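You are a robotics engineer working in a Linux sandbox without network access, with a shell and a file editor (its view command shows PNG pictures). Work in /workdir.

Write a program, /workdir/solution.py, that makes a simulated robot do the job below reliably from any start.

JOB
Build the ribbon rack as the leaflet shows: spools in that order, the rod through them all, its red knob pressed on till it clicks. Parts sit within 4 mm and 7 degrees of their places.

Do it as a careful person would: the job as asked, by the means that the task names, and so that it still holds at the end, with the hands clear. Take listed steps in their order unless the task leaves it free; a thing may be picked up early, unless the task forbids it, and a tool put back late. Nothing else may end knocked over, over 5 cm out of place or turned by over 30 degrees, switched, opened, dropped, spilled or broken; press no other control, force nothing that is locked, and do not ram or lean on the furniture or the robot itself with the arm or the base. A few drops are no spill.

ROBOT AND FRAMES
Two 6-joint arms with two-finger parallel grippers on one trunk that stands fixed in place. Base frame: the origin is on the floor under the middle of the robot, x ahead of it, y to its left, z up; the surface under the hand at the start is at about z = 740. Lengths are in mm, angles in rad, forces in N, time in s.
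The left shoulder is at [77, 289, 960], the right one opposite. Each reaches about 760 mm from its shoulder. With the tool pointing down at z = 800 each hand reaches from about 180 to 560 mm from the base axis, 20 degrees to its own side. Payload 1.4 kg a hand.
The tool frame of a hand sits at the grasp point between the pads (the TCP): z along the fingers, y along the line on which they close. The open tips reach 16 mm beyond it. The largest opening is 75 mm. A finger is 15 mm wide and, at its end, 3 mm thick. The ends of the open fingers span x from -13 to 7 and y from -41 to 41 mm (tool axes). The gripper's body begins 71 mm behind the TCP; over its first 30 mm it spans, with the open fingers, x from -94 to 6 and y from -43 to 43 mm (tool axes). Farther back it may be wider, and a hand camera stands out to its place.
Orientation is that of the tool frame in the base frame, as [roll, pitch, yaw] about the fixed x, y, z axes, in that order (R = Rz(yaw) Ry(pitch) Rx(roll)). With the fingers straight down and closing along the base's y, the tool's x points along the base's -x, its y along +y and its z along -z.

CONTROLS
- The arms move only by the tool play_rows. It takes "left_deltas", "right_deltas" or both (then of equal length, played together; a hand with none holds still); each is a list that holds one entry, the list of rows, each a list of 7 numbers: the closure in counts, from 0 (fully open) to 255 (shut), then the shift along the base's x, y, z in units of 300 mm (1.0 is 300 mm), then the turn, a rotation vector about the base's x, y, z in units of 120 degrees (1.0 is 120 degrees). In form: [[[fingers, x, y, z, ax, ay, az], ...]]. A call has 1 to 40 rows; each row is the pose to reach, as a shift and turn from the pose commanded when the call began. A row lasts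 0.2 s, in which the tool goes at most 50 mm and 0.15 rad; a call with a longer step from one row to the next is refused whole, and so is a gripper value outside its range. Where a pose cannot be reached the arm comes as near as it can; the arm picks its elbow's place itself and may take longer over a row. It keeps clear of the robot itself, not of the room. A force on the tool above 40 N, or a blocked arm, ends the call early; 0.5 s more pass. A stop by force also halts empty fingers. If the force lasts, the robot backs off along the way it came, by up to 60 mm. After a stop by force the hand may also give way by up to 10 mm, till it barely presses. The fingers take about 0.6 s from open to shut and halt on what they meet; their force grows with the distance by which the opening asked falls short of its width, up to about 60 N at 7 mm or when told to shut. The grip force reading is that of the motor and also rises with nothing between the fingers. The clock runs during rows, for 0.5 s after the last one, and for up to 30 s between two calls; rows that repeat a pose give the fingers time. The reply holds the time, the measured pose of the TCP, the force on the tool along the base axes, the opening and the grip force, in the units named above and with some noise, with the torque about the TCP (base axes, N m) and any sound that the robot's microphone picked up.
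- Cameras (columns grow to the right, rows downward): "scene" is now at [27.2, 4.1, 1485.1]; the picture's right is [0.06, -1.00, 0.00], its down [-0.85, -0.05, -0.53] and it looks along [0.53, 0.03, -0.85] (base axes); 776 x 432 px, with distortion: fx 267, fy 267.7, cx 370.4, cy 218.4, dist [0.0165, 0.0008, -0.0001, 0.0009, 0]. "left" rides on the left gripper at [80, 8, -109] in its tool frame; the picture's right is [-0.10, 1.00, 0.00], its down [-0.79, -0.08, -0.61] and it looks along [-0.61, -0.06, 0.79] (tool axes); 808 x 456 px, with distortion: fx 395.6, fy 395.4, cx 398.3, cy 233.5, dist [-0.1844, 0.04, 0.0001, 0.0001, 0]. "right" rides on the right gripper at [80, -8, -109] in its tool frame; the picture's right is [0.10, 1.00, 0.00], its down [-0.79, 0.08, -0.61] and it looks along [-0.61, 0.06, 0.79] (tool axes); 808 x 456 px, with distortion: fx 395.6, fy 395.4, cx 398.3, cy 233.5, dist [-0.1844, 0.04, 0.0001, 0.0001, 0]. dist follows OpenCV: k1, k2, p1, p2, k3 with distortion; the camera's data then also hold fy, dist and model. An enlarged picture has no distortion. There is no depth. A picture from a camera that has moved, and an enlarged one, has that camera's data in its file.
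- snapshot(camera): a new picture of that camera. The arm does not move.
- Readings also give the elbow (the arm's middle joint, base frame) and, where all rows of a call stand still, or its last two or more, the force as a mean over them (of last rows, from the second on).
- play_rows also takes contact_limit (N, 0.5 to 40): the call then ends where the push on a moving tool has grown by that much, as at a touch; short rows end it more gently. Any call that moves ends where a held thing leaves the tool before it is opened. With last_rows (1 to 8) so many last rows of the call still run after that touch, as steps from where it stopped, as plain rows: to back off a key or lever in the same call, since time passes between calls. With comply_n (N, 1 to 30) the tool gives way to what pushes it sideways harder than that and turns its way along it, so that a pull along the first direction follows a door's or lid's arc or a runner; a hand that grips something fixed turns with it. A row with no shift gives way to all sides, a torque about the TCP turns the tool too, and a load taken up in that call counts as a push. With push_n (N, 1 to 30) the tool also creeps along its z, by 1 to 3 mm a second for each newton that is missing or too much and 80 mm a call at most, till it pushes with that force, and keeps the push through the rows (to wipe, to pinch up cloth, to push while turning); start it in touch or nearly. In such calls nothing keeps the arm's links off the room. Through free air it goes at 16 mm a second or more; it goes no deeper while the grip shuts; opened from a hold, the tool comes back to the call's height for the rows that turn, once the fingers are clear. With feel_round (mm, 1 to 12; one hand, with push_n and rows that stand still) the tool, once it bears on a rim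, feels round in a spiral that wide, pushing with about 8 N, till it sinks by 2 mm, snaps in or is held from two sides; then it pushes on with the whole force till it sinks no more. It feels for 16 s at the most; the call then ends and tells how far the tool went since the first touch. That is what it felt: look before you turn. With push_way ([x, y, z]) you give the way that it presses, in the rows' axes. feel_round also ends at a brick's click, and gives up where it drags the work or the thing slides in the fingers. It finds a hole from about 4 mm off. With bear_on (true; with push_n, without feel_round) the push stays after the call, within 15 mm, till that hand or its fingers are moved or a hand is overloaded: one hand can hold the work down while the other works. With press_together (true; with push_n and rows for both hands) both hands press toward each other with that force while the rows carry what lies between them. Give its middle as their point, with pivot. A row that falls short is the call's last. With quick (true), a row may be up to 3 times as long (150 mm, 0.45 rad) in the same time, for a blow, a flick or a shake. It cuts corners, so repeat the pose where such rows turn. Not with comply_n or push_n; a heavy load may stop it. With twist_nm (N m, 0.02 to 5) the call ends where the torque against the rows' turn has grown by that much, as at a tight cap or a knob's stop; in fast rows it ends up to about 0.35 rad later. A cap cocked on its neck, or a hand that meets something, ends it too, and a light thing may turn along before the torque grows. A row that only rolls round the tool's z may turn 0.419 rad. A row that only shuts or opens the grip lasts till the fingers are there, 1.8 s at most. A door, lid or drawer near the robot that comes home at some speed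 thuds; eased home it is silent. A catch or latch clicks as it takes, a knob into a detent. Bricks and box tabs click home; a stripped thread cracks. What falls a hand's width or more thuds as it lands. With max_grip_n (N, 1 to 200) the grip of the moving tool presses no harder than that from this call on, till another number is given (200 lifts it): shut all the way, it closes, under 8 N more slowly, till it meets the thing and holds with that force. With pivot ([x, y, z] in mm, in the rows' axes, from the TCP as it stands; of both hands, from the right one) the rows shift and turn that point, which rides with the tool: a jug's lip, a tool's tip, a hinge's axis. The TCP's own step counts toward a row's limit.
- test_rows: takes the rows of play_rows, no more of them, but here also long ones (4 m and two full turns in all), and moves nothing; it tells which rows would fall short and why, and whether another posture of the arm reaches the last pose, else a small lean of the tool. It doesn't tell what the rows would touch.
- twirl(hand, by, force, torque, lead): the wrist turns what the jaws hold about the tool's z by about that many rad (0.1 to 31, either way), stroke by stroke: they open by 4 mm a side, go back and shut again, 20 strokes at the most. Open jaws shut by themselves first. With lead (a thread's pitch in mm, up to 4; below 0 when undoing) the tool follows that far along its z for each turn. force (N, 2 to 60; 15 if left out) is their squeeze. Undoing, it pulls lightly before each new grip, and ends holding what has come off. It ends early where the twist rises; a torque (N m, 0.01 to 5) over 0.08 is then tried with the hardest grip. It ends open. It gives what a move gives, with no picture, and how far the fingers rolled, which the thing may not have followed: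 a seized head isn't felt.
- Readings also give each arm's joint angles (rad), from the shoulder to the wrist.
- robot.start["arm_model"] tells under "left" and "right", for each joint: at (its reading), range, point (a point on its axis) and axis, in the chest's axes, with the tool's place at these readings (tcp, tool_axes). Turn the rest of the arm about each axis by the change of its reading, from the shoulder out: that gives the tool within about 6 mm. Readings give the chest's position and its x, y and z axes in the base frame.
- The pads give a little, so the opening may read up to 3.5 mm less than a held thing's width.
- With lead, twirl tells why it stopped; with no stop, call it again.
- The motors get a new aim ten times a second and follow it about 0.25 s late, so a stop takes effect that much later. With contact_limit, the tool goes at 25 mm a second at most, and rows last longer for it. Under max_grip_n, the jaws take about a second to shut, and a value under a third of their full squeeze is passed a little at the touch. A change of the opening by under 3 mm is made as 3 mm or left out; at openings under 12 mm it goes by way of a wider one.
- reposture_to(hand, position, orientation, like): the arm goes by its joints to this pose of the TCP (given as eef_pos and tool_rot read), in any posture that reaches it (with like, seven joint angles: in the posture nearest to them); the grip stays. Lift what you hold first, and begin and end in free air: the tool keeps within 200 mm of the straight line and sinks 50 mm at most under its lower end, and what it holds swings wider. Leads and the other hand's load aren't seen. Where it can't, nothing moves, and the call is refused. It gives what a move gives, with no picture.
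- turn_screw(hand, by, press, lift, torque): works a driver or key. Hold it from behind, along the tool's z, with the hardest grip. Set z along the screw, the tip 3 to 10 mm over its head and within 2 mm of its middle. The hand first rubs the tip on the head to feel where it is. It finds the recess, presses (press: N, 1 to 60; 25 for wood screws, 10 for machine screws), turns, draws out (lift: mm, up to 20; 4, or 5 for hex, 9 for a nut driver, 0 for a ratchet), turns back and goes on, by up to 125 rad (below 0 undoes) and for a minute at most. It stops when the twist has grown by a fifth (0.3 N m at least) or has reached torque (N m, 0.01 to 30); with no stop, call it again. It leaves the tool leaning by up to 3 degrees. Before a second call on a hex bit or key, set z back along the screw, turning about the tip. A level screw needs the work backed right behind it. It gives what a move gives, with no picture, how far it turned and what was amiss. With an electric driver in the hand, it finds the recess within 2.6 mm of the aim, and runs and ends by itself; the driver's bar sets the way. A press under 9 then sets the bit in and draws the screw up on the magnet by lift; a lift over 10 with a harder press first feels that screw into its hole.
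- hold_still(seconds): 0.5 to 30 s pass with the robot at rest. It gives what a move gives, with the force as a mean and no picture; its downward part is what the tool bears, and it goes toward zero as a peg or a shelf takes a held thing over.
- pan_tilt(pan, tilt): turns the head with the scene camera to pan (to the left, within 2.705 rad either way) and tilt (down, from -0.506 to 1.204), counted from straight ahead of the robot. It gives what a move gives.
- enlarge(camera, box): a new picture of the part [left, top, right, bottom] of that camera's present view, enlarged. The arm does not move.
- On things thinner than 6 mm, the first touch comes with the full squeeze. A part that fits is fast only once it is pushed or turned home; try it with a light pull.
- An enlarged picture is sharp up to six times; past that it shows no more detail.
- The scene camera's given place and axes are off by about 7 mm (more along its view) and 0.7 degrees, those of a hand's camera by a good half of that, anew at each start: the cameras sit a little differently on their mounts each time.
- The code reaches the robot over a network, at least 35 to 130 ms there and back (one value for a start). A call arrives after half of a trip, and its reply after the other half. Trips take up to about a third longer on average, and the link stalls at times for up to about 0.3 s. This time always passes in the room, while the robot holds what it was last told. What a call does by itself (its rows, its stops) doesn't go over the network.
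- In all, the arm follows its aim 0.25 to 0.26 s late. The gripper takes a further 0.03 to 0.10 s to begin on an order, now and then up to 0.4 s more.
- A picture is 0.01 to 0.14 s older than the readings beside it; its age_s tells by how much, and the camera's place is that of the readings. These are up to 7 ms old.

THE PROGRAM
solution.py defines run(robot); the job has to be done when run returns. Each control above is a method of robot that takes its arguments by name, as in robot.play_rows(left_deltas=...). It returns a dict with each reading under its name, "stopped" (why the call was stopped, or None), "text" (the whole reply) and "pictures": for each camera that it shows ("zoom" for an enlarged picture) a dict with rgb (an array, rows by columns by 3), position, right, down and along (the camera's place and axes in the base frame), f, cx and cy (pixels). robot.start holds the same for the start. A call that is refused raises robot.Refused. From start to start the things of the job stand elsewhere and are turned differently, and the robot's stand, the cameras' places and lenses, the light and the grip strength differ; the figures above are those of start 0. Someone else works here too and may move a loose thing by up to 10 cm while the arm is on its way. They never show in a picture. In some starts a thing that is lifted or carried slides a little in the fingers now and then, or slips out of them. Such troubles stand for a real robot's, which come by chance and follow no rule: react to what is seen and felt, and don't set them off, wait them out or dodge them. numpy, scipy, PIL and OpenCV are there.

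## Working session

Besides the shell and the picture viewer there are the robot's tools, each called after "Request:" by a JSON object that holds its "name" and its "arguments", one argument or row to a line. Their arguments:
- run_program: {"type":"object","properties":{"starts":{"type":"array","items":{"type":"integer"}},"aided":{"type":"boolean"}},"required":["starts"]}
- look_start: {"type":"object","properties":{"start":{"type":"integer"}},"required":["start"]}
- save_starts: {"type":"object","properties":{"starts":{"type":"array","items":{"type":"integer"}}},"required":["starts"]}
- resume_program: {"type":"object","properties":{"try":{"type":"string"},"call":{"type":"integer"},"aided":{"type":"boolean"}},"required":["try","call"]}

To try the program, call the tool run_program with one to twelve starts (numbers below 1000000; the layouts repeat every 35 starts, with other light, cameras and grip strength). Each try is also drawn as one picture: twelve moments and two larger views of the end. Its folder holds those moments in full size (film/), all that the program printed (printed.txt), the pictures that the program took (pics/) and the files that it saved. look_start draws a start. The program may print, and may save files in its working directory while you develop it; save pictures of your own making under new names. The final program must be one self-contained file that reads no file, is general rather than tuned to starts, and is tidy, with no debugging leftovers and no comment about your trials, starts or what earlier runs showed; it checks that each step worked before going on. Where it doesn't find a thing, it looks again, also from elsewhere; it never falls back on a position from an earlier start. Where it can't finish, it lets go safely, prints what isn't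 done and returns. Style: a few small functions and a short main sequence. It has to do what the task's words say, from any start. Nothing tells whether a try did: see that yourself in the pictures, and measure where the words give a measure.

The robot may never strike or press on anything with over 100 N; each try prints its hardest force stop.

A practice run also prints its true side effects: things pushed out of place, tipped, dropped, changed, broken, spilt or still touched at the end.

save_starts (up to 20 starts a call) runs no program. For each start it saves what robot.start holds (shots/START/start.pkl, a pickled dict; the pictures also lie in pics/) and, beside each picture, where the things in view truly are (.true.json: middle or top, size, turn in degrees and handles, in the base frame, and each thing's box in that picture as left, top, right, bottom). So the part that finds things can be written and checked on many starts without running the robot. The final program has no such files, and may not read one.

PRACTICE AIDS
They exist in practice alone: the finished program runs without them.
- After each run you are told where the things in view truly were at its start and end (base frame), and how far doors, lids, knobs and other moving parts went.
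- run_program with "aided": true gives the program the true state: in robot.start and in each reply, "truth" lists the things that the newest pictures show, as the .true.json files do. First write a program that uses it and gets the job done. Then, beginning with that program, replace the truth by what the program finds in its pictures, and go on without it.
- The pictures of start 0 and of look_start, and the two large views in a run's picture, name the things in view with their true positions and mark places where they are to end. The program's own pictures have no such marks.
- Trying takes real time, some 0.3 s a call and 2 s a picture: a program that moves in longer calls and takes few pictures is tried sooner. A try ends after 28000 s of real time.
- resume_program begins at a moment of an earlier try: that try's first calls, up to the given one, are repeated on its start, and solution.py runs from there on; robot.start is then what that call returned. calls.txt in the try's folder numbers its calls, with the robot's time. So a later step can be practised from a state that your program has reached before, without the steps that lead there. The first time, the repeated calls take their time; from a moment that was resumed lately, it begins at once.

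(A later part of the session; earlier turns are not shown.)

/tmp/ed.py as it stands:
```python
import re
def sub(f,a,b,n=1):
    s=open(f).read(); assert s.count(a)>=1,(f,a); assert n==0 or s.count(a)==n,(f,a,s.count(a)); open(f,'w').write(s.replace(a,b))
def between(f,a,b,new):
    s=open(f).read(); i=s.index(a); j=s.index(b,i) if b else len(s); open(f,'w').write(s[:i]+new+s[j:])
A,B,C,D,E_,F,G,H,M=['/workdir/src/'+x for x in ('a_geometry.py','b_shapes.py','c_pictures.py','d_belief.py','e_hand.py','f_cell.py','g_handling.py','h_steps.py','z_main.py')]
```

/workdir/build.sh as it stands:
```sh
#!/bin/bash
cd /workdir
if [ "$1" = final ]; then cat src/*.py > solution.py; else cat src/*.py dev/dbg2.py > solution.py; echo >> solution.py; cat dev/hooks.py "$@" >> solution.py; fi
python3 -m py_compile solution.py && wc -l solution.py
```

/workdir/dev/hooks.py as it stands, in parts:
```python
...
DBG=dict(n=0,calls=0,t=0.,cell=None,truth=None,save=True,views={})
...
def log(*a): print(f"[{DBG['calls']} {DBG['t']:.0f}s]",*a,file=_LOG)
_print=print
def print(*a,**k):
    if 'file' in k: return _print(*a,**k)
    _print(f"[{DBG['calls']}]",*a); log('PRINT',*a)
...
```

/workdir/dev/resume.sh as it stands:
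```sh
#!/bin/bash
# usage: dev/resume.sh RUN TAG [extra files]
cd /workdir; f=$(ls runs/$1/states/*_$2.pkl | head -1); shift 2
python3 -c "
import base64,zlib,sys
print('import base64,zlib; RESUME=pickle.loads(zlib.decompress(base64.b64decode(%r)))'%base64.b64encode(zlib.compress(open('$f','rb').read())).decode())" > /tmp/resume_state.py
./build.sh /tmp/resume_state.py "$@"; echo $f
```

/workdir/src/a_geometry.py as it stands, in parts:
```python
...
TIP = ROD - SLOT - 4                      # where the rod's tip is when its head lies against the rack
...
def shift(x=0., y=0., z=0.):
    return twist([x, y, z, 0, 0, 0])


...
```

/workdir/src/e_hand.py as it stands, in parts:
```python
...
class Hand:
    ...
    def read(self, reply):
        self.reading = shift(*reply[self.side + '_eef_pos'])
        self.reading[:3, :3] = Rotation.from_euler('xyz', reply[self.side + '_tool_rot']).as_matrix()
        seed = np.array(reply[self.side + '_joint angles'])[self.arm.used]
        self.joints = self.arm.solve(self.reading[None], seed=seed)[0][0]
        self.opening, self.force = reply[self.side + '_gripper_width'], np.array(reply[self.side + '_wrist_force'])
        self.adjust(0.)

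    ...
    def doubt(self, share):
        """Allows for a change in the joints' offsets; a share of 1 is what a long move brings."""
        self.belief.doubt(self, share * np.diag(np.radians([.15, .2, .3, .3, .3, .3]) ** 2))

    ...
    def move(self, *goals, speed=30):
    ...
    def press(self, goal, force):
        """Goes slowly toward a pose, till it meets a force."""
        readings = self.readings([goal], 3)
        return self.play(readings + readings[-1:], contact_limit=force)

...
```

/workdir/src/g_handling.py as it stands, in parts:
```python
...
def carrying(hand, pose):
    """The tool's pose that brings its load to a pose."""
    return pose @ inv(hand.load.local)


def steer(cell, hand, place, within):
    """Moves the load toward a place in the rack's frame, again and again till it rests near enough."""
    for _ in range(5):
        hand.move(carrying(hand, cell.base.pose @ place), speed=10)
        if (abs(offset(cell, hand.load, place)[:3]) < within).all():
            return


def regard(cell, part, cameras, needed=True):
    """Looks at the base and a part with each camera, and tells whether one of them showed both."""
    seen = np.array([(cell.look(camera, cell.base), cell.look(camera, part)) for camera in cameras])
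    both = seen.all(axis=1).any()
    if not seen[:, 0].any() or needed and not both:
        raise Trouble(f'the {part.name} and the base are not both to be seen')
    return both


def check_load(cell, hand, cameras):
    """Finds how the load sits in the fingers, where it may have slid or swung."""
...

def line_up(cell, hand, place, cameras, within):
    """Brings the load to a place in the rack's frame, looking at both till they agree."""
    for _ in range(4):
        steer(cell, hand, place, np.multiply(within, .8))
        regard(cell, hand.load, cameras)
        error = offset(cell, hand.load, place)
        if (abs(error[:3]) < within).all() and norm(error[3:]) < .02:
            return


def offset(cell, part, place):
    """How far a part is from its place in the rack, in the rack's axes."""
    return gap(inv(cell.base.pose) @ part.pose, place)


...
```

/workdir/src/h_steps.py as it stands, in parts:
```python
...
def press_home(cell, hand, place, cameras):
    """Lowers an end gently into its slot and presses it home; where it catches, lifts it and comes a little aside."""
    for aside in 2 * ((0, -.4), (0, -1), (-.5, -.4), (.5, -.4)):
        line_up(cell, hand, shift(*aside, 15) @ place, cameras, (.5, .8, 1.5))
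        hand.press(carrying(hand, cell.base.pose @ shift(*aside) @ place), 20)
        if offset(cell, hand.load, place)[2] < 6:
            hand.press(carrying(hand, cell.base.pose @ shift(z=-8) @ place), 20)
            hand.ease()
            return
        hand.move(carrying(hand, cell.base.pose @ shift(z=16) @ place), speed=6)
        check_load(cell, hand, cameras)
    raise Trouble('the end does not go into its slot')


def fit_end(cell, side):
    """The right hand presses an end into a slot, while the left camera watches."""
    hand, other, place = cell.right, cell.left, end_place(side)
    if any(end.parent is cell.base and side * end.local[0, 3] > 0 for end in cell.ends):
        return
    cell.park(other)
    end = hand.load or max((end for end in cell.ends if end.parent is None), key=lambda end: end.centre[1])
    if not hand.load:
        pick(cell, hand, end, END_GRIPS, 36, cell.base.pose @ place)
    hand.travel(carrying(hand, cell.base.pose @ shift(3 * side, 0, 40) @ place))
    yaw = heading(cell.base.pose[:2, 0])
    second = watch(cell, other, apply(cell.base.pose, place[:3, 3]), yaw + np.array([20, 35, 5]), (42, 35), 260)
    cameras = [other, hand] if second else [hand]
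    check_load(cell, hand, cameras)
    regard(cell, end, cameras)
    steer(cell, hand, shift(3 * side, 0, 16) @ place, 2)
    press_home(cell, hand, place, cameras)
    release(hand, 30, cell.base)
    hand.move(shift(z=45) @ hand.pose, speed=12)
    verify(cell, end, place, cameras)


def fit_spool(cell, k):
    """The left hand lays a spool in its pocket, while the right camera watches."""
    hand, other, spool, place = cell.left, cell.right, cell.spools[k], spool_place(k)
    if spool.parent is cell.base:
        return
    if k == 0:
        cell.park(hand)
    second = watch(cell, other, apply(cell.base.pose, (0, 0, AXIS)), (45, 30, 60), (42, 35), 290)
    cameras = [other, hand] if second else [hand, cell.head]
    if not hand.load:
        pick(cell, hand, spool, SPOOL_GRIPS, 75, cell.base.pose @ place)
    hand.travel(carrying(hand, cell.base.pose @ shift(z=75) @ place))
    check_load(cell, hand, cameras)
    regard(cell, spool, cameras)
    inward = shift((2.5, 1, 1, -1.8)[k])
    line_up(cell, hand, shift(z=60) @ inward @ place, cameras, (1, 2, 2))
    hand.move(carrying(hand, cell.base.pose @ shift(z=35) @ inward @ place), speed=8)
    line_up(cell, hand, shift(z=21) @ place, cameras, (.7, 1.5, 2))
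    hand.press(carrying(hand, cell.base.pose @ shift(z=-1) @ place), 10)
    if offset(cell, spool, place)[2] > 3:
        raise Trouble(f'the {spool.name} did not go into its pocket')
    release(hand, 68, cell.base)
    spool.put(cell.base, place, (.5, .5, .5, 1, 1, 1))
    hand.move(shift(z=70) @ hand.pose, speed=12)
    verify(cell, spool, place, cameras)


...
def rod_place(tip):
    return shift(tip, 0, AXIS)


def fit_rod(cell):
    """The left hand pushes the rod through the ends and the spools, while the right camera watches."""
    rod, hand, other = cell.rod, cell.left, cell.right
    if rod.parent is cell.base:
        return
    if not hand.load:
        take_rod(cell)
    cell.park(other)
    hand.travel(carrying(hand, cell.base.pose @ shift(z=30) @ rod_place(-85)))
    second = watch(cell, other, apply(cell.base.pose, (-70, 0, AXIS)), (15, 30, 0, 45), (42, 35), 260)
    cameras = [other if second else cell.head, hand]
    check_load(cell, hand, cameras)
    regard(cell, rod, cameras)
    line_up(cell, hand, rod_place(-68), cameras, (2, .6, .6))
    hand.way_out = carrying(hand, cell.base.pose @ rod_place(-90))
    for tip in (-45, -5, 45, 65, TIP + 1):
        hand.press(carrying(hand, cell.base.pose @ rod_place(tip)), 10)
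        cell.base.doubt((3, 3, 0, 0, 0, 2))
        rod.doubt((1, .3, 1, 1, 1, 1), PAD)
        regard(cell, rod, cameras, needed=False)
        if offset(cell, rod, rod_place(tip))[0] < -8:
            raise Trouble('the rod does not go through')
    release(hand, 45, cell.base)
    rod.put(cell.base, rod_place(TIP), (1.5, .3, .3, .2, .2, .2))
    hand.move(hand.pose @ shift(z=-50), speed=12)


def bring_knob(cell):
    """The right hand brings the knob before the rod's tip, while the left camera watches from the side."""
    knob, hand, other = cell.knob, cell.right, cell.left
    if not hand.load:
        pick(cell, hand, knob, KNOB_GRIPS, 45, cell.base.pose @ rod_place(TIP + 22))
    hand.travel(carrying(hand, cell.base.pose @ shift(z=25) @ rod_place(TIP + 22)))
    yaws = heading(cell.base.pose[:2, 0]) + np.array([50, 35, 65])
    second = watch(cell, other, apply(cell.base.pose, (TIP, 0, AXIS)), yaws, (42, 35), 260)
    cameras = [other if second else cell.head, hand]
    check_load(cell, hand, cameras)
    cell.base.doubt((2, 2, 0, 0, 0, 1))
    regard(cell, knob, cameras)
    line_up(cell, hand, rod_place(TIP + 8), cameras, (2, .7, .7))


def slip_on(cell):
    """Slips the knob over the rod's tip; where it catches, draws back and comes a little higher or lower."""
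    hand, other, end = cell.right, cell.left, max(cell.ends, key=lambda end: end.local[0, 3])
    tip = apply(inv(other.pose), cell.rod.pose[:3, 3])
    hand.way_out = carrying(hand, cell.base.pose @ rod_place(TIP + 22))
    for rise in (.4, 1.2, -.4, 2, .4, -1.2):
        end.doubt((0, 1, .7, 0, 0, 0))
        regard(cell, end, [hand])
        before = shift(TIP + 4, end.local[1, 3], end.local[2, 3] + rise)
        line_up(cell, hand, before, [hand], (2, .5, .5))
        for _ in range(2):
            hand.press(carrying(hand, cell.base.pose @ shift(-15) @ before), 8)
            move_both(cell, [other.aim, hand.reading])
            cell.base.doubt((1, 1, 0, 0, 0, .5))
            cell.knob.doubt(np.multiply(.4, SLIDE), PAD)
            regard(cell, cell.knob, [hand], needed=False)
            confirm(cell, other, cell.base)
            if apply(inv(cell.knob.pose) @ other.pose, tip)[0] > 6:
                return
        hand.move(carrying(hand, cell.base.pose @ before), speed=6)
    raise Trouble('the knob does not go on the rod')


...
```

```bash
cd /workdir && cp -r src src_047 && cat > /tmp/e1.py <<'EOF'
exec(open('/tmp/ed.py').read())
between(G,'def steer(','def regard(','''def steer(cell, hand, place, way, within):
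    """Moves the load to a place in the rack's frame, again and again till it rests near enough.

    It always arrives along the way that it is to go on, so that the joints' friction does not turn it aside then.
    """
    for _ in range(5):
        hand.move(*carrying(hand, cell.base.pose @ [shift(*-9 * way) @ place, place]), speed=4)
        if (abs(offset(cell, hand.load, place)[:3]) < within).all():
            return


''')
sub(G,'def line_up(cell, hand, place, cameras, within):','def line_up(cell, hand, place, way, cameras, within):')
sub(G,'steer(cell, hand, place, np.multiply(within, .8))','steer(cell, hand, place, way, np.multiply(within, .8))')
sub(H,'line_up(cell, hand, shift(*aside, 15) @ place, cameras,','line_up(cell, hand, shift(*aside, 15) @ place, -Z, cameras,')
sub(H,'steer(cell, hand, shift(3 * side, 0, 16) @ place, 2)','steer(cell, hand, shift(3 * side, 0, 16) @ place, -Z, 2)')
sub(H,'@ inward @ place, cameras, (1, 2, 2))','@ inward @ place, -Z, cameras, (1, 2, 2))')
sub(H,'shift(z=21) @ place, cameras,','shift(z=21) @ place, -Z, cameras,')
sub(H,'rod_place(-68), cameras,','rod_place(-68), X, cameras,')
sub(H,'rod_place(TIP + 8), cameras,','rod_place(TIP + 8), -X, cameras,')
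sub(H,'line_up(cell, hand, before, [hand],','line_up(cell, hand, before, -X, [hand],')
EOF
python3 /tmp/e1.py; cat > /tmp/x.py <<'EOF'
_ph=press_home
def press_home(cell, hand, place, cams):
    out=[]
    for k in range(16):
        aside=(0,0); n=DBG['calls']
        line_up(cell, hand, shift(*aside, 15) @ place, -Z, cams, (.5, .8, 1.5)); o0=offset(cell,hand.load,place)[:3]
        hand.press(carrying(hand, cell.base.pose @ shift(*aside, 4) @ place), 20)
        _print(o0,offset(cell,hand.load,place)[:3],hand.force,DBG['calls']-n)
        hand.move(carrying(hand, cell.base.pose @ shift(z=16) @ place), speed=6)
        cell.base.doubt((1,1,0,0,0,.5))
        check_load(cell, hand, cams)
        hand.move(carrying(hand, cell.base.pose @ shift(-3,0,40) @ place))
        steer(cell, hand, shift(-3, 0, 16) @ place, -Z, 2)
    _ph(cell,hand,place,cams)
def fit_spool(*a): raise SystemExit
_run2=run
def run(robot):
    try: _run2(robot)
    except SystemExit: pass
EOF
dev/resume.sh 045_start44 fit_end-1 /tmp/x.py
```

```text
1587 solution.py
runs/045_start44/states/115_fit_end-1.pkl
```

Request:
{"name": "resume_program", "arguments": {
  "try": "045_start44",
  "call": 115
}}

```text
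start 44: the program ran to its end; ended at 440 s after 317 calls; force stops 0; side effects: none; picture: runs/050_start44/film.png
truly, at the start (base frame, mm): ribbon rack base middle [437.0, 91.0, 759.0], turned -8.0 degrees; red ribbon spool middle [485.0, 273.0, 773.0], turned -4.0 degrees; yellow ribbon spool middle [362.0, 382.0, 773.0], turned -4.0 degrees; teal ribbon spool middle [492.0, 373.0, 773.0], turned -4.0 degrees; purple ribbon spool middle [355.0, 282.0, 773.0], turned -4.0 degrees; white rack end middle [505.0, -115.0, 781.0], turned -83.0 degrees; white rack end middle [512.0, -174.0, 781.0], turned -83.0 degrees; wooden ribbon rod middle [373.0, -187.0, 760.0], turned -80.0 degrees; red end knob middle [470.0, -240.0, 754.0], turned -83.0 degrees; ribbon spool tray middle [423.0, 327.0, 749.0], turned -94.0 degrees; ribbon rod tray middle [442.0, -178.0, 748.0], turned -83.0 degrees
truly, at the end (base frame, mm): ribbon rack base middle [426.0, 74.0, 759.0], turned -70.0 degrees; red ribbon spool middle [485.0, 273.0, 773.0], turned -4.0 degrees; yellow ribbon spool middle [362.0, 382.0, 773.0], turned -4.0 degrees; teal ribbon spool middle [492.0, 373.0, 773.0], turned -4.0 degrees; purple ribbon spool middle [355.0, 282.0, 773.0], turned -4.0 degrees; white rack end middle [447.0, 19.0, 781.0], turned -70.0 degrees; white rack end middle [406.0, 130.0, 781.0], turned -70.0 degrees; wooden ribbon rod middle [373.0, -187.0, 760.0], turned -77.0 degrees; red end knob middle [470.0, -240.0, 754.0], turned -83.0 degrees; ribbon spool tray middle [423.0, 327.0, 749.0], turned -94.0 degrees; iron type holder middle [640.0, 290.0, 750.0], turned -90.0 degrees; ribbon rod tray middle [442.0, -178.0, 748.0], turned -83.0 degrees; roller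 handle middle [640.0, -211.0, 765.0], turned -90.0 degrees
[ 0.1 -0.4 15.7] [0.3 0.4 3.4] [-2.1 -2.   0.5] 6
[ 0.3  0.2 14.5] [ 0.  -0.1  3.4] [-0.5 -0.4  0.8] 11
[-0.1  0.5 15.3] [0.7 0.1 4.5] [-0.6  0.8  1.5] 12
[ 0.3  0.5 15.9] [0.5 0.6 9. ] [-3.9 -3.7  7.3] 11
[ 0.3  0.1 15.5] [-0.1  0.5  3.5] [-2.4 -3.   0.3] 11
[-0.   0.  14.4] [0.3 0.  8.6] [-3.3 -2.2  8.5] 12
[ 0.  -0.3 16. ] [0.  0.1 3.8] [-0.8 -1.2 -0.3] 12
[-0.1  0.1 14.9] [-0.2  0.4  4.9] [ 0.2 -0.3  0.9] 8
[ 0.2  0.5 15.4] [0.2 0.5 8.6] [-2.6 -1.6  8.9] 12
[ 0.4  0.5 15. ] [ 0.4 -0.   8.8] [-4.  -3.9  7.7] 11
[ 0.3  0.  15.3] [-0.1 -0.   3.3] [-1.6 -1.8 -0.3] 12
[-0.2  0.4 15.1] [0.3 0.4 8.9] [-3.3 -4.   6.8] 11
[-0.   0.  15.5] [ 0.4 -0.1  5.1] [-0.4  0.6  0.9] 13
[ 0.3  0.4 14.9] [0.6 0.2 8.6] [ 0.  -0.5  3.1] 11
[ 0.2  0.2 14.1] [0.8 0.5 8.7] [-2.1 -0.1  7.2] 21
[-0.5 -0.  14.7] [0.4 0.4 9.3] [-2.4 -0.2  8.9] 12
```

```bash
cd /workdir && cat > /tmp/s1.py <<'EOF'
import glob,re,numpy as np
np.set_printoptions(precision=2,suppress=True,linewidth=170)
R={1:[],-1:[]}
for f in sorted(glob.glob('runs/04[0-5]_*/log.txt')+glob.glob('runs/03[89]_*/log.txt')):
    L=open(f).read().split('\n'); side=None; last=None
    for l in L:
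        m=re.search(r'>> (\w+) ?(-?\d)?',l)
        if m and m.group(1) in('fit_end','fit_spool'):
            if side and last is not None: R[side].append(last)
            side=int(m.group(2)) if m.group(1)=='fit_end' else None; last=None
        m=re.search(r"offset \('end', array\(\[(.*)\]\)",l)
        if m and side: last=np.array([float(x) for x in m.group(1).split(',')])
for s in R:
    a=np.array(R[s]); a=a[abs(a[:,2])<3]; print(s,len(a),np.median(a,0),a.std(0))
EOF
python3 /tmp/s1.py; ls runs/050_start44/looks | tail -3; grep -n "look" runs/050_start44/log.txt | tail -12
```

```text
1 33 [ 0.   0.3 -0.3 -0.1 -0.1  0. ] [0.23 0.53 0.26 0.17 0.15 0.2 ]
-1 31 [-0.1  0.4 -0.2  0.   0.   0.1] [0.16 0.2  0.16 0.08 0.12 0.18]
175.jpg
176.jpg
177.jpg
323:[414 425s]  look 166 left base ok 0.85 0.45 [-0.   0.1 -0.   0.   0.  -0. ] chi 0
324:[415 425s]  look 167 left end ok 0.86 0.38 [ 0.2 -0.   0.7 -0.2 -0.2  0.1] chi 1
325:[416 425s]  look 168 right base ok 0.77 0.39 [ 0.1 -1.3  0.4 -0.3 -0.1  0.2] chi 7
326:[417 425s]  look 169 right end ok 0.66 0.66 [ 0.   0.   0.   0.3  0.1 -0. ] chi 2
329:[419 429s]  look 170 left base ok 0.85 0.85 [-0.   0.1 -0.   0.   0.  -0. ] chi 1
330:[420 429s]  look 171 left end ok 0.83 0.83 [ 0.2 -0.5 -0.2 -0.2 -0.1  0. ] chi 1
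331:[421 429s]  look 172 right base ok 0.78 0.57 [ 0.2 -0.6 -0.1 -0.1 -0.   0. ] chi 2
332:[422 429s]  look 173 right end ok 0.64 0.64 [ 0.   0.   0.   0.2  0.1 -0. ] chi 1
338:[429 438s]  look 174 left base ok 0.82 0.82 [ 0.1  0.1 -0.1  0.1  0.  -0. ] chi 3
339:[430 438s]  look 175 left end ok 0.84 0.25 [-0.2  0.6  0.2  0.2  0.4  0.3] chi 0
340:[431 438s]  look 176 right base ok 0.73 0.26 [ 0.7 -0.4  0.6  0.  -0.1 -0.1] chi 1
341:[432 438s]  look 177 right end ok 0.72 0.72 [-0.2  0.1  0.1  0.1 -0.  -0.3] chi 0
```

```bash
cd /workdir && sed -i 's/aside=(0,0)/aside=(0,-.8)/' /tmp/x.py && dev/resume.sh 045_start44 fit_end-1 /tmp/x.py
```

```text
1587 solution.py
runs/045_start44/states/115_fit_end-1.pkl
```

Request:
{"name": "resume_program", "arguments": {
  "try": "045_start44",
  "call": 115
}}

```text
start 44: the program ran to its end; ended at 520 s after 380 calls; force stops 0; side effects: none; picture: runs/051_start44/film.png
truly, at the start (base frame, mm): ribbon rack base middle [437.0, 91.0, 759.0], turned -8.0 degrees; red ribbon spool middle [485.0, 273.0, 773.0], turned -4.0 degrees; yellow ribbon spool middle [362.0, 382.0, 773.0], turned -4.0 degrees; teal ribbon spool middle [492.0, 373.0, 773.0], turned -4.0 degrees; purple ribbon spool middle [355.0, 282.0, 773.0], turned -4.0 degrees; white rack end middle [505.0, -115.0, 781.0], turned -83.0 degrees; white rack end middle [512.0, -174.0, 781.0], turned -83.0 degrees; wooden ribbon rod middle [373.0, -187.0, 760.0], turned -80.0 degrees; red end knob middle [470.0, -240.0, 754.0], turned -83.0 degrees; ribbon spool tray middle [423.0, 327.0, 749.0], turned -94.0 degrees; ribbon rod tray middle [442.0, -178.0, 748.0], turned -83.0 degrees
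truly, at the end (base frame, mm): ribbon rack base middle [425.0, 74.0, 759.0], turned -69.0 degrees; red ribbon spool middle [485.0, 273.0, 773.0], turned -4.0 degrees; yellow ribbon spool middle [362.0, 382.0, 773.0], turned -4.0 degrees; teal ribbon spool middle [492.0, 373.0, 773.0], turned -4.0 degrees; purple ribbon spool middle [355.0, 282.0, 773.0], turned -4.0 degrees; white rack end middle [447.0, 19.0, 781.0], turned -69.0 degrees; white rack end middle [405.0, 129.0, 781.0], turned -69.0 degrees; wooden ribbon rod middle [373.0, -187.0, 760.0], turned -73.0 degrees; red end knob middle [470.0, -240.0, 754.0], turned -83.0 degrees; ribbon spool tray middle [423.0, 327.0, 749.0], turned -94.0 degrees; iron type holder middle [640.0, 290.0, 750.0], turned -90.0 degrees; ribbon rod tray middle [442.0, -178.0, 748.0], turned -83.0 degrees; roller handle middle [640.0, -211.0, 765.0], turned -90.0 degrees
[-0.2 -1.3 14.7] [ 0.6 -0.2  3.1] [0.4 1.6 0.6] 25
[ 0.4 -0.6 14.6] [ 0.  -0.3  4.2] [-1.5 -0.2  0.5] 14
[ 0.1 -0.7 16. ] [-0.4 -0.3  4.5] [-0.1  0.3  0.3] 12
[-0.6 -1.2 14.2] [ 0.9 -0.6  7.6] [-1.8 -1.6  7.5] 22
[ 0.1 -0.4 15.3] [-0.3 -0.9  3.6] [ 0.4  1.6 -0.2] 29
[ 0.4 -0.4 16. ] [-0.  -0.3  4.6] [0.5 0.2 1. ] 12
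[-0.2 -1.2 16. ] [ 0.3 -0.1  4.2] [-0.4  0.8  0. ] 7
[ 0.5 -1.5 14.5] [-0.7 -0.7  3.2] [ 0.7 -1.4  0.5] 15
[ 0.  -0.7 15.9] [ 0.3 -0.   4. ] [0.3 0.4 0.4] 11
[ 0.1 -1.3 14.4] [ 0.1 -0.2  3.9] [0.  0.4 0.5] 14
[-0.1 -1.2 15.4] [ 0.1 -0.2  4.5] [-0.3 -0.2  0.5] 11
[-0.2 -0.7 15.5] [ 0.1 -0.4  3.2] [-1.3 -0.6 -0.4] 12
[-0.1 -0.6 15.2] [-0.1 -0.2  4. ] [0.  0.9 0.3] 18
[-0.5 -1.6 16.2] [-0.4 -0.1  2.7] [-1.4 -3.7  0. ] 6
[-0.2 -0.8 15.7] [-0.8 -0.3  4.6] [-0.9 -1.6  0.3] 11
[ 0.2 -1.1 14.4] [ 0.3 -0.1  4.8] [ 0.  -0.1  0.6] 11
```

```bash
cd /workdir && cat > /tmp/e1.py <<'EOF'
exec(open('/tmp/ed.py').read())
sub(H,'2 * ((0, -.4), (0, -1), (-.5, -.4), (.5, -.4))','2 * ((0, -.7), (-.4, -.7), (.4, -.7), (0, 0))')
sub(H,'''@ shift(z=16) @ place), speed=6)
''','''@ shift(z=16) @ place), speed=6)
        cell.base.doubt((1, 1, 0, 0, 0, .5))
''')
EOF
python3 /tmp/e1.py; ./build.sh
```

```text
1568 solution.py
```

Request:
{"name": "run_program", "arguments": {
  "starts": [44,59,60,61,62,63,64,65,66,67,68,69],
  "aided": true
}}

```text
start 44: the program ran to its end; ended at 597 s after 517 calls; force stops 0; side effects: none; picture: runs/052_start44/film.png
truly, at the start (base frame, mm): ribbon rack base middle [437.0, 91.0, 759.0], turned -8.0 degrees; red ribbon spool middle [485.0, 273.0, 773.0], turned -4.0 degrees; yellow ribbon spool middle [362.0, 382.0, 773.0], turned -4.0 degrees; teal ribbon spool middle [492.0, 373.0, 773.0], turned -4.0 degrees; purple ribbon spool middle [355.0, 282.0, 773.0], turned -4.0 degrees; white rack end middle [505.0, -115.0, 781.0], turned -83.0 degrees; white rack end middle [512.0, -174.0, 781.0], turned -83.0 degrees; wooden ribbon rod middle [373.0, -187.0, 760.0], turned -80.0 degrees; red end knob middle [470.0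, -240.0, 754.0], turned -83.0 degrees; ribbon spool tray middle [423.0, 327.0, 749.0], turned -94.0 degrees; ribbon rod tray middle [442.0, -178.0, 748.0], turned -83.0 degrees
truly, at the end (base frame, mm): ribbon rack base middle [427.0, 75.0, 759.0], turned -70.0 degrees; red ribbon spool middle [412.0, 114.0, 788.0], turned -160.0 degrees; yellow ribbon spool middle [422.0, 88.0, 788.0], turned 20.0 degrees; teal ribbon spool middle [432.0, 62.0, 788.0], turned 20.0 degrees; purple ribbon spool middle [442.0, 36.0, 788.0], turned -160.0 degrees; white rack end middle [448.0, 20.0, 781.0], turned -70.0 degrees; white rack end middle [406.0, 130.0, 781.0], turned -69.0 degrees; wooden ribbon rod middle [426.0, 76.0, 787.0], turned -159.0 degrees; red end knob middle [454.0, 5.0, 787.0], turned -159.0 degrees; ribbon spool tray middle [424.0, 327.0, 749.0], turned -94.0 degrees; ribbon rod tray middle [442.0, -178.0, 748.0], turned -83.0 degrees
[516] VERDICT good [1.1 0.6 0.6 1.1 1.2 1.8 0.9 0.9]

start 59: the program ran to its end; ended at 678 s after 557 calls; force stops 0; side effects: none; picture: runs/052_start59/film.png
truly, at the start (base frame, mm): ribbon rack base middle [374.0, 8.0, 759.0], turned 153.0 degrees; red ribbon spool middle [424.0, 243.0, 773.0], turned -8.0 degrees; yellow ribbon spool middle [310.0, 361.0, 773.0], turned -8.0 degrees; teal ribbon spool middle [438.0, 342.0, 773.0], turned -8.0 degrees; purple ribbon spool middle [295.0, 262.0, 773.0], turned -8.0 degrees; white rack end middle [436.0, -213.0, 781.0], turned -99.0 degrees; white rack end middle [427.0, -272.0, 781.0], turned -99.0 degrees; wooden ribbon rod middle [289.0, -245.0, 760.0], turned -96.0 degrees; red end knob middle [368.0, -323.0, 754.0], turned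 -99.0 degrees; ribbon spool tray middle [367.0, 302.0, 749.0], turned -98.0 degrees; ribbon rod tray middle [358.0, -256.0, 748.0], turned -99.0 degrees; iron type holder middle [590.0, 290.0, 750.0], turned -90.0 degrees; roller handle middle [590.0, -211.0, 765.0], turned -90.0 degrees
truly, at the end (base frame, mm): ribbon rack base middle [426.0, -5.0, 759.0], turned -81.0 degrees; red ribbon spool middle [420.0, 37.0, 787.0], turned -172.0 degrees; yellow ribbon spool middle [424.0, 10.0, 787.0], turned 9.0 degrees; teal ribbon spool middle [428.0, -19.0, 788.0], turned 9.0 degrees; purple ribbon spool middle [432.0, -46.0, 788.0], turned 9.0 degrees; white rack end middle [435.0, -63.0, 781.0], turned -81.0 degrees; white rack end middle [417.0, 53.0, 781.0], turned -81.0 degrees; wooden ribbon rod middle [426.0, -4.0, 787.0], turned 9.0 degrees; red end knob middle [438.0, -79.0, 787.0], turned -171.0 degrees; ribbon spool tray middle [367.0, 302.0, 749.0], turned -98.0 degrees; ribbon rod tray middle [358.0, -256.0, 748.0], turned -99.0 degrees; iron type holder middle [590.0, 290.0, 750.0], turned -90.0 degrees
[556] VERDICT good [0.8 1.2 0.5 1.2 1.  1.1 0.4 0.4]

start 60: the program ran to its end; ended at 109 s after 119 calls; force stops 0; side effects: none; picture: runs/052_start60/film.png
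truly, at the start (base frame, mm): ribbon rack base middle [563.0, -40.0, 759.0], turned 93.0 degrees; red ribbon spool middle [525.0, 209.0, 773.0], turned -5.0 degrees; yellow ribbon spool middle [403.0, 319.0, 773.0], turned -5.0 degrees; teal ribbon spool middle [533.0, 308.0, 773.0], turned -5.0 degrees; purple ribbon spool middle [395.0, 219.0, 773.0], turned -5.0 degrees; white rack end middle [568.0, -271.0, 781.0], turned -87.0 degrees; white rack end middle [571.0, -331.0, 781.0], turned -87.0 degrees; wooden ribbon rod middle [431.0, -333.0, 760.0], turned -84.0 degrees; red end knob middle [524.0, -394.0, 754.0], turned -87.0 degrees; ribbon rod tray middle [501.0, -330.0, 748.0], turned -87.0 degrees; ribbon spool tray middle [464.0, 264.0, 749.0], turned -95.0 degrees
truly, at the end (base frame, mm): ribbon rack base middle [563.0, -40.0, 759.0], turned 93.0 degrees; red ribbon spool middle [525.0, 209.0, 773.0], turned -5.0 degrees; yellow ribbon spool middle [403.0, 319.0, 773.0], turned -5.0 degrees; teal ribbon spool middle [533.0, 308.0, 773.0], turned -5.0 degrees; purple ribbon spool middle [395.0, 219.0, 773.0], turned -5.0 degrees; white rack end middle [568.0, -271.0, 781.0], turned -87.0 degrees; white rack end middle [571.0, -331.0, 781.0], turned -87.0 degrees; wooden ribbon rod middle [431.0, -333.0, 760.0], turned -84.0 degrees; red end knob middle [524.0, -394.0, 754.0], turned -87.0 degrees; ribbon rod tray middle [501.0, -330.0, 748.0], turned -87.0 degrees; ribbon spool tray middle [464.0, 264.0, 749.0], turned -95.0 degrees
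[49] Trouble: the base is out of reach.
[68] Trouble: the base is out of reach.
[83] Trouble: the base is out of reach.
[98] Trouble: the base is out of reach.
[116] Trouble: the base is out of reach.
[116] Not done: set the base, first end, second end, spool 1, spool 2, spool 3, spool 4, rod, knob, last look.
[118] VERDICT BAD [294.4 406.5 335.5 273.2 321.7 431.2 172.1 232.1]

start 61: the program ran to its end; ended at 584 s after 490 calls; force stops 0; side effects: none; picture: runs/052_start61/film.png
truly, at the start (base frame, mm): ribbon rack base middle [522.0, 128.0, 759.0], turned -29.0 degrees; red ribbon spool middle [541.0, 344.0, 773.0], turned 1.0 degrees; yellow ribbon spool middle [409.0, 441.0, 773.0], turned 1.0 degrees; teal ribbon spool middle [539.0, 444.0, 773.0], turned 1.0 degrees; purple ribbon spool middle [411.0, 341.0, 773.0], turned 1.0 degrees; white rack end middle [516.0, -96.0, 781.0], turned -90.0 degrees; white rack end middle [516.0, -156.0, 781.0], turned -90.0 degrees; wooden ribbon rod middle [376.0, -150.0, 760.0], turned -87.0 degrees; red end knob middle [466.0, -216.0, 754.0], turned -90.0 degrees; ribbon spool tray middle [475.0, 393.0, 749.0], turned -89.0 degrees; ribbon rod tray middle [446.0, -150.0, 748.0], turned -90.0 degrees; iron type holder middle [690.0, 340.0, 750.0], turned -90.0 degrees
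truly, at the end (base frame, mm): ribbon rack base middle [407.0, 115.0, 759.0], turned -69.0 degrees; red ribbon spool middle [393.0, 155.0, 787.0], turned 21.0 degrees; yellow ribbon spool middle [403.0, 128.0, 787.0], turned 21.0 degrees; teal ribbon spool middle [412.0, 103.0, 787.0], turned 21.0 degrees; purple ribbon spool middle [422.0, 76.0, 788.0], turned 21.0 degrees; white rack end middle [428.0, 60.0, 781.0], turned -69.0 degrees; white rack end middle [387.0, 170.0, 781.0], turned -69.0 degrees; wooden ribbon rod middle [406.0, 117.0, 787.0], turned 21.0 degrees; red end knob middle [434.0, 46.0, 787.0], turned -159.0 degrees; ribbon spool tray middle [475.0, 393.0, 749.0], turned -89.0 degrees
[489] VERDICT good [1.4 1.2 1.3 0.8 1.6 1.2 0.2 1.1]

start 62: the program ran to its end; ended at 626 s after 513 calls; force stops 0; side effects: none; picture: runs/052_start62/film.png
truly, at the start (base frame, mm): ribbon rack base middle [481.0, 24.0, 759.0], turned 60.0 degrees; red ribbon spool middle [480.0, 247.0, 773.0], turned 4.0 degrees; yellow ribbon spool middle [343.0, 337.0, 773.0], turned 4.0 degrees; teal ribbon spool middle [473.0, 347.0, 773.0], turned 4.0 degrees; purple ribbon spool middle [350.0, 237.0, 773.0], turned 4.0 degrees; white rack end middle [475.0, -227.0, 781.0], turned -93.0 degrees; white rack end middle [472.0, -287.0, 781.0], turned -93.0 degrees; wooden ribbon rod middle [332.0, -275.0, 760.0], turned -89.0 degrees; red end knob middle [419.0, -344.0, 754.0], turned -93.0 degrees; ribbon spool tray middle [411.0, 292.0, 749.0], turned -86.0 degrees; ribbon rod tray middle [402.0, -279.0, 748.0], turned -93.0 degrees; roller handle middle [640.0, -211.0, 765.0], turned -90.0 degrees; iron type holder middle [640.0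, 290.0, 750.0], turned -90.0 degrees
truly, at the end (base frame, mm): ribbon rack base middle [372.0, -15.0, 759.0], turned -79.0 degrees; red ribbon spool middle [365.0, 27.0, 788.0], turned 11.0 degrees; yellow ribbon spool middle [370.0, -1.0, 787.0], turned 11.0 degrees; teal ribbon spool middle [375.0, -28.0, 787.0], turned 11.0 degrees; purple ribbon spool middle [380.0, -56.0, 788.0], turned 11.0 degrees; white rack end middle [383.0, -73.0, 781.0], turned -79.0 degrees; white rack end middle [361.0, 43.0, 781.0], turned -79.0 degrees; wooden ribbon rod middle [372.0, -14.0, 787.0], turned 11.0 degrees; red end knob middle [386.0, -88.0, 787.0], turned -169.0 degrees; ribbon rod tray middle [403.0, -279.0, 748.0], turned -93.0 degrees; ribbon spool tray middle [412.0, 292.0, 749.0], turned -86.0 degrees
[50] Trouble: the base is not where it was expected.
[512] VERDICT good [1.3 0.9 1.  0.8 1.  1.  0.3 0.3]

start 63: the program ran to its end; ended at 593 s after 500 calls; force stops 0; side effects: none; picture: runs/052_start63/film.png
truly, at the start (base frame, mm): ribbon rack base middle [396.0, 89.0, 759.0], turned -7.0 degrees; red ribbon spool middle [415.0, 325.0, 773.0], turned -6.0 degrees; yellow ribbon spool middle [295.0, 437.0, 773.0], turned -6.0 degrees; teal ribbon spool middle [424.0, 424.0, 773.0], turned -6.0 degrees; purple ribbon spool middle [285.0, 337.0, 773.0], turned -6.0 degrees; white rack end middle [439.0, -140.0, 781.0], turned -80.0 degrees; white rack end middle [450.0, -199.0, 781.0], turned -80.0 degrees; wooden ribbon rod middle [311.0, -219.0, 760.0], turned -77.0 degrees; red end knob middle [411.0, -267.0, 754.0], turned -80.0 degrees; ribbon spool tray middle [355.0, 381.0, 749.0], turned -96.0 degrees; ribbon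 rod tray middle [380.0, -207.0, 748.0], turned -80.0 degrees; iron type holder middle [590.0, 340.0, 750.0], turned -90.0 degrees; roller handle middle [590.0, -161.0, 765.0], turned -90.0 degrees; ribbon rack leaflet middle [747.0, 90.0, 873.0], turned -89.0 degrees
truly, at the end (base frame, mm): ribbon rack base middle [391.0, 61.0, 759.0], turned -70.0 degrees; red ribbon spool middle [377.0, 100.0, 788.0], turned 25.0 degrees; yellow ribbon spool middle [386.0, 74.0, 788.0], turned 20.0 degrees; teal ribbon spool middle [396.0, 48.0, 788.0], turned 20.0 degrees; purple ribbon spool middle [406.0, 22.0, 787.0], turned 20.0 degrees; white rack end middle [412.0, 6.0, 781.0], turned -70.0 degrees; white rack end middle [371.0, 116.0, 781.0], turned -69.0 degrees; wooden ribbon rod middle [391.0, 62.0, 787.0], turned 21.0 degrees; red end knob middle [418.0, -9.0, 787.0], turned -159.0 degrees; ribbon spool tray middle [355.0, 381.0, 749.0], turned -96.0 degrees; ribbon rod tray middle [380.0, -207.0, 748.0], turned -80.0 degrees; iron type holder middle [590.0, 340.0, 750.0], turned -90.0 degrees
[499] VERDICT good [1.1 0.6 0.6 1.1 1.1 1.8 0.9 0.5]

start 64: the program ran to its end; ended at 665 s after 567 calls; force stops 0; side effects: none; picture: runs/052_start64/film.png
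truly, at the start (base frame, mm): ribbon rack base middle [462.0, -10.0, 759.0], turned -171.0 degrees; red ribbon spool middle [530.0, 188.0, 773.0], turned -3.0 degrees; yellow ribbon spool middle [406.0, 295.0, 773.0], turned -3.0 degrees; teal ribbon spool middle [536.0, 288.0, 773.0], turned -3.0 degrees; purple ribbon spool middle [400.0, 195.0, 773.0], turned -3.0 degrees; white rack end middle [532.0, -230.0, 781.0], turned -82.0 degrees; white rack end middle [540.0, -289.0, 781.0], turned -82.0 degrees; wooden ribbon rod middle [401.0, -304.0, 760.0], turned -79.0 degrees; red end knob middle [500.0, -356.0, 754.0], turned -82.0 degrees; ribbon spool tray middle [468.0, 242.0, 749.0], turned -93.0 degrees; ribbon rod tray middle [471.0, -294.0, 748.0], turned -82.0 degrees; iron type holder middle [690.0, 240.0, 750.0], turned -90.0 degrees
truly, at the end (base frame, mm): ribbon rack base middle [401.0, -43.0, 759.0], turned -90.0 degrees; red ribbon spool middle [401.0, -1.0, 788.0], turned 0.0 degrees; yellow ribbon spool middle [401.0, -29.0, 788.0], turned 0.0 degrees; teal ribbon spool middle [401.0, -57.0, 788.0], turned 0.0 degrees; purple ribbon spool middle [401.0, -85.0, 787.0], turned 180.0 degrees; white rack end middle [401.0, -102.0, 781.0], turned -90.0 degrees; white rack end middle [401.0, 16.0, 781.0], turned -90.0 degrees; wooden ribbon rod middle [401.0, -41.0, 787.0], turned 0.0 degrees; red end knob middle [401.0, -117.0, 787.0], turned 180.0 degrees; ribbon rod tray middle [471.0, -294.0, 748.0], turned -82.0 degrees; ribbon spool tray middle [468.0, 242.0, 749.0], turned -93.0 degrees
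[51] Trouble: the base is not where it was expected.
[566] VERDICT good [0.6 0.5 0.5 0.6 1.4 1.1 0.  0. ]

start 65: the program ran to its end; ended at 727 s after 583 calls; force stops 0; side effects: none; picture: runs/052_start65/film.png
truly, at the start (base frame, mm): ribbon rack base middle [549.0, 121.0, 759.0], turned 162.0 degrees; red ribbon spool middle [577.0, 375.0, 773.0], turned -3.0 degrees; yellow ribbon spool middle [451.0, 480.0, 773.0], turned -3.0 degrees; teal ribbon spool middle [581.0, 474.0, 773.0], turned -3.0 degrees; purple ribbon spool middle [447.0, 380.0, 773.0], turned -3.0 degrees; white rack end middle [599.0, -120.0, 781.0], turned -82.0 degrees; white rack end middle [607.0, -180.0, 781.0], turned -82.0 degrees; wooden ribbon rod middle [467.0, -193.0, 760.0], turned -79.0 degrees; red end knob middle [565.0, -246.0, 754.0], turned -82.0 degrees; ribbon spool tray middle [514.0, 427.0, 749.0], turned -93.0 degrees; ribbon rod tray middle [537.0, -184.0, 748.0], turned -82.0 degrees
truly, at the end (base frame, mm): ribbon rack base middle [467.0, 62.0, 759.0], turned -79.0 degrees; red ribbon spool middle [459.0, 103.0, 787.0], turned -169.0 degrees; yellow ribbon spool middle [464.0, 77.0, 787.0], turned 11.0 degrees; teal ribbon spool middle [469.0, 49.0, 787.0], turned 11.0 degrees; purple ribbon spool middle [475.0, 21.0, 787.0], turned 11.0 degrees; white rack end middle [478.0, 5.0, 781.0], turned -79.0 degrees; white rack end middle [456.0, 121.0, 781.0], turned -79.0 degrees; wooden ribbon rod middle [467.0, 65.0, 787.0], turned 11.0 degrees; red end knob middle [481.0, -10.0, 787.0], turned -169.0 degrees; ribbon spool tray middle [515.0, 428.0, 749.0], turned -93.0 degrees
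[70] Trouble: the base is not where it was expected.
[582] VERDICT good [0.8 1.3 1.2 0.8 2.3 1.5 1.  1.1]

start 66: the program ran to its end; ended at 229 s after 190 calls; force stops 0; side effects: none; picture: runs/052_start66/film.png
truly, at the start (base frame, mm): ribbon rack base middle [541.0, 141.0, 759.0], turned 171.0 degrees; red ribbon spool middle [520.0, 371.0, 773.0], turned 4.0 degrees; yellow ribbon spool middle [382.0, 461.0, 773.0], turned 4.0 degrees; teal ribbon spool middle [512.0, 471.0, 773.0], turned 4.0 degrees; purple ribbon spool middle [390.0, 361.0, 773.0], turned 4.0 degrees; white rack end middle [527.0, -85.0, 781.0], turned -83.0 degrees; white rack end middle [534.0, -145.0, 781.0], turned -83.0 degrees; wooden ribbon rod middle [394.0, -156.0, 760.0], turned -80.0 degrees; red end knob middle [491.0, -210.0, 754.0], turned -83.0 degrees; ribbon spool tray middle [451.0, 416.0, 749.0], turned -86.0 degrees; ribbon rod tray middle [464.0, -148.0, 748.0], turned -83.0 degrees
truly, at the end (base frame, mm): ribbon rack base middle [411.0, 105.0, 759.0], turned -70.0 degrees; red ribbon spool middle [520.0, 371.0, 773.0], turned 4.0 degrees; yellow ribbon spool middle [382.0, 461.0, 773.0], turned 4.0 degrees; teal ribbon spool middle [512.0, 471.0, 773.0], turned 4.0 degrees; purple ribbon spool middle [390.0, 361.0, 773.0], turned 4.0 degrees; white rack end middle [527.0, -85.0, 781.0], turned -83.0 degrees; white rack end middle [534.0, -145.0, 781.0], turned -83.0 degrees; wooden ribbon rod middle [394.0, -156.0, 760.0], turned -80.0 degrees; red end knob middle [491.0, -210.0, 754.0], turned -83.0 degrees; ribbon spool tray middle [451.0, 416.0, 749.0], turned -86.0 degrees
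[100] Trouble: the end is not where it was expected.
[121] Trouble: the end is not where it was expected.
[142] Trouble: the end is not where it was expected.
[164] Trouble: the end is not where it was expected.
[186] Trouble: the end is not where it was expected.
[186] Not done: first end, second end, spool 1, spool 2, spool 3, spool 4, rod, knob, last look.
[189] VERDICT BAD [258.1 343.9 391.5 298.3 264.  253.3 165.2 220.1]

start 67: the program ran to its end; ended at 597 s after 491 calls; force stops 0; side effects: none; picture: runs/052_start67/film.png
truly, at the start (base frame, mm): ribbon rack base middle [387.0, 48.0, 759.0], turned 107.0 degrees; red ribbon spool middle [407.0, 253.0, 773.0], turned -1.0 degrees; yellow ribbon spool middle [279.0, 356.0, 773.0], turned -1.0 degrees; teal ribbon spool middle [409.0, 353.0, 773.0], turned -1.0 degrees; purple ribbon spool middle [277.0, 256.0, 773.0], turned -1.0 degrees; white rack end middle [459.0, -230.0, 781.0], turned -106.0 degrees; white rack end middle [443.0, -288.0, 781.0], turned -106.0 degrees; wooden ribbon rod middle [310.0, -246.0, 760.0], turned -102.0 degrees; red end knob middle [379.0, -332.0, 754.0], turned -106.0 degrees; ribbon spool tray middle [343.0, 304.0, 749.0], turned -91.0 degrees; iron type holder middle [590.0, 290.0, 750.0], turned -90.0 degrees; ribbon rod tray middle [377.0, -264.0, 748.0], turned -106.0 degrees; roller handle middle [590.0, -211.0, 765.0], turned -90.0 degrees
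truly, at the end (base frame, mm): ribbon rack base middle [422.0, -1.0, 759.0], turned -81.0 degrees; red ribbon spool middle [415.0, 41.0, 788.0], turned 9.0 degrees; yellow ribbon spool middle [420.0, 13.0, 787.0], turned 9.0 degrees; teal ribbon spool middle [424.0, -15.0, 787.0], turned 9.0 degrees; purple ribbon spool middle [429.0, -43.0, 787.0], turned -171.0 degrees; white rack end middle [432.0, -59.0, 781.0], turned -80.0 degrees; white rack end middle [412.0, 57.0, 781.0], turned -81.0 degrees; wooden ribbon rod middle [422.0, 1.0, 787.0], turned 10.0 degrees; red end knob middle [435.0, -74.0, 787.0], turned -170.0 degrees; ribbon spool tray middle [343.0, 304.0, 749.0], turned -91.0 degrees; ribbon rod tray middle [377.0, -264.0, 748.0], turned -106.0 degrees
[490] VERDICT good [0.6 0.5 0.5 0.6 1.4 1.8 0.8 0.8]

start 68: the program ran to its end; ended at 652 s after 558 calls; force stops 0; side effects: none; picture: runs/052_start68/film.png
truly, at the start (base frame, mm): ribbon rack base middle [423.0, 183.0, 759.0], turned -166.0 degrees; red ribbon spool middle [494.0, 386.0, 773.0], turned 0.0 degrees; yellow ribbon spool middle [363.0, 486.0, 773.0], turned 0.0 degrees; teal ribbon spool middle [493.0, 486.0, 773.0], turned 0.0 degrees; purple ribbon spool middle [364.0, 386.0, 773.0], turned 0.0 degrees; white rack end middle [517.0, -116.0, 781.0], turned -98.0 degrees; white rack end middle [508.0, -175.0, 781.0], turned -98.0 degrees; wooden ribbon rod middle [370.0, -151.0, 760.0], turned -95.0 degrees; red end knob middle [450.0, -228.0, 754.0], turned -98.0 degrees; ribbon spool tray middle [429.0, 436.0, 749.0], turned -90.0 degrees; ribbon rod tray middle [440.0, -161.0, 748.0], turned -98.0 degrees; iron type holder middle [640.0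, 390.0, 750.0], turned -90.0 degrees
truly, at the end (base frame, mm): ribbon rack base middle [417.0, 112.0, 759.0], turned -69.0 degrees; red ribbon spool middle [403.0, 151.0, 788.0], turned -159.0 degrees; yellow ribbon spool middle [413.0, 124.0, 788.0], turned 21.0 degrees; teal ribbon spool middle [422.0, 98.0, 787.0], turned -159.0 degrees; purple ribbon spool middle [432.0, 72.0, 788.0], turned -160.0 degrees; white rack end middle [439.0, 56.0, 781.0], turned -69.0 degrees; white rack end middle [397.0, 166.0, 781.0], turned -69.0 degrees; wooden ribbon rod middle [417.0, 113.0, 787.0], turned 21.0 degrees; red end knob middle [444.0, 42.0, 787.0], turned -159.0 degrees; ribbon spool tray middle [429.0, 436.0, 749.0], turned -90.0 degrees; ribbon rod tray middle [440.0, -161.0, 748.0], turned -98.0 degrees
[557] VERDICT good [1.4 1.7 1.  0.7 1.1 1.1 1.3 1.6]

start 69: the program ran to its end; ended at 671 s after 552 calls; force stops 0; side effects: none; picture: runs/052_start69/film.png
truly, at the start (base frame, mm): ribbon rack base middle [458.0, 59.0, 759.0], turned 126.0 degrees; red ribbon spool middle [423.0, 271.0, 773.0], turned -3.0 degrees; yellow ribbon spool middle [299.0, 378.0, 773.0], turned -3.0 degrees; teal ribbon spool middle [428.0, 371.0, 773.0], turned -3.0 degrees; purple ribbon spool middle [293.0, 278.0, 773.0], turned -3.0 degrees; white rack end middle [464.0, -132.0, 781.0], turned -93.0 degrees; white rack end middle [461.0, -192.0, 781.0], turned -93.0 degrees; wooden ribbon rod middle [322.0, -180.0, 760.0], turned -90.0 degrees; red end knob middle [408.0, -250.0, 754.0], turned -93.0 degrees; ribbon rod tray middle [391.0, -184.0, 748.0], turned -93.0 degrees; ribbon spool tray middle [361.0, 324.0, 749.0], turned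 -93.0 degrees; iron type holder middle [590.0, 290.0, 750.0], turned -90.0 degrees; roller handle middle [590.0, -211.0, 765.0], turned -90.0 degrees; ribbon rack leaflet middle [749.0, 101.0, 873.0], turned -91.0 degrees
truly, at the end (base frame, mm): ribbon rack base middle [401.0, 71.0, 759.0], turned -69.0 degrees; red ribbon spool middle [386.0, 110.0, 788.0], turned 21.0 degrees; yellow ribbon spool middle [396.0, 84.0, 788.0], turned -159.0 degrees; teal ribbon spool middle [406.0, 58.0, 788.0], turned 24.0 degrees; purple ribbon spool middle [417.0, 32.0, 788.0], turned 21.0 degrees; white rack end middle [423.0, 16.0, 781.0], turned -69.0 degrees; white rack end middle [380.0, 126.0, 781.0], turned -69.0 degrees; wooden ribbon rod middle [401.0, 72.0, 787.0], turned 22.0 degrees; red end knob middle [429.0, 1.0, 787.0], turned -158.0 degrees; ribbon spool tray middle [361.0, 324.0, 749.0], turned -93.0 degrees; ribbon rod tray middle [392.0, -184.0, 748.0], turned -93.0 degrees
[551] VERDICT good [0.8 0.5 0.5 1.1 1.1 1.7 0.9 0.2]
```

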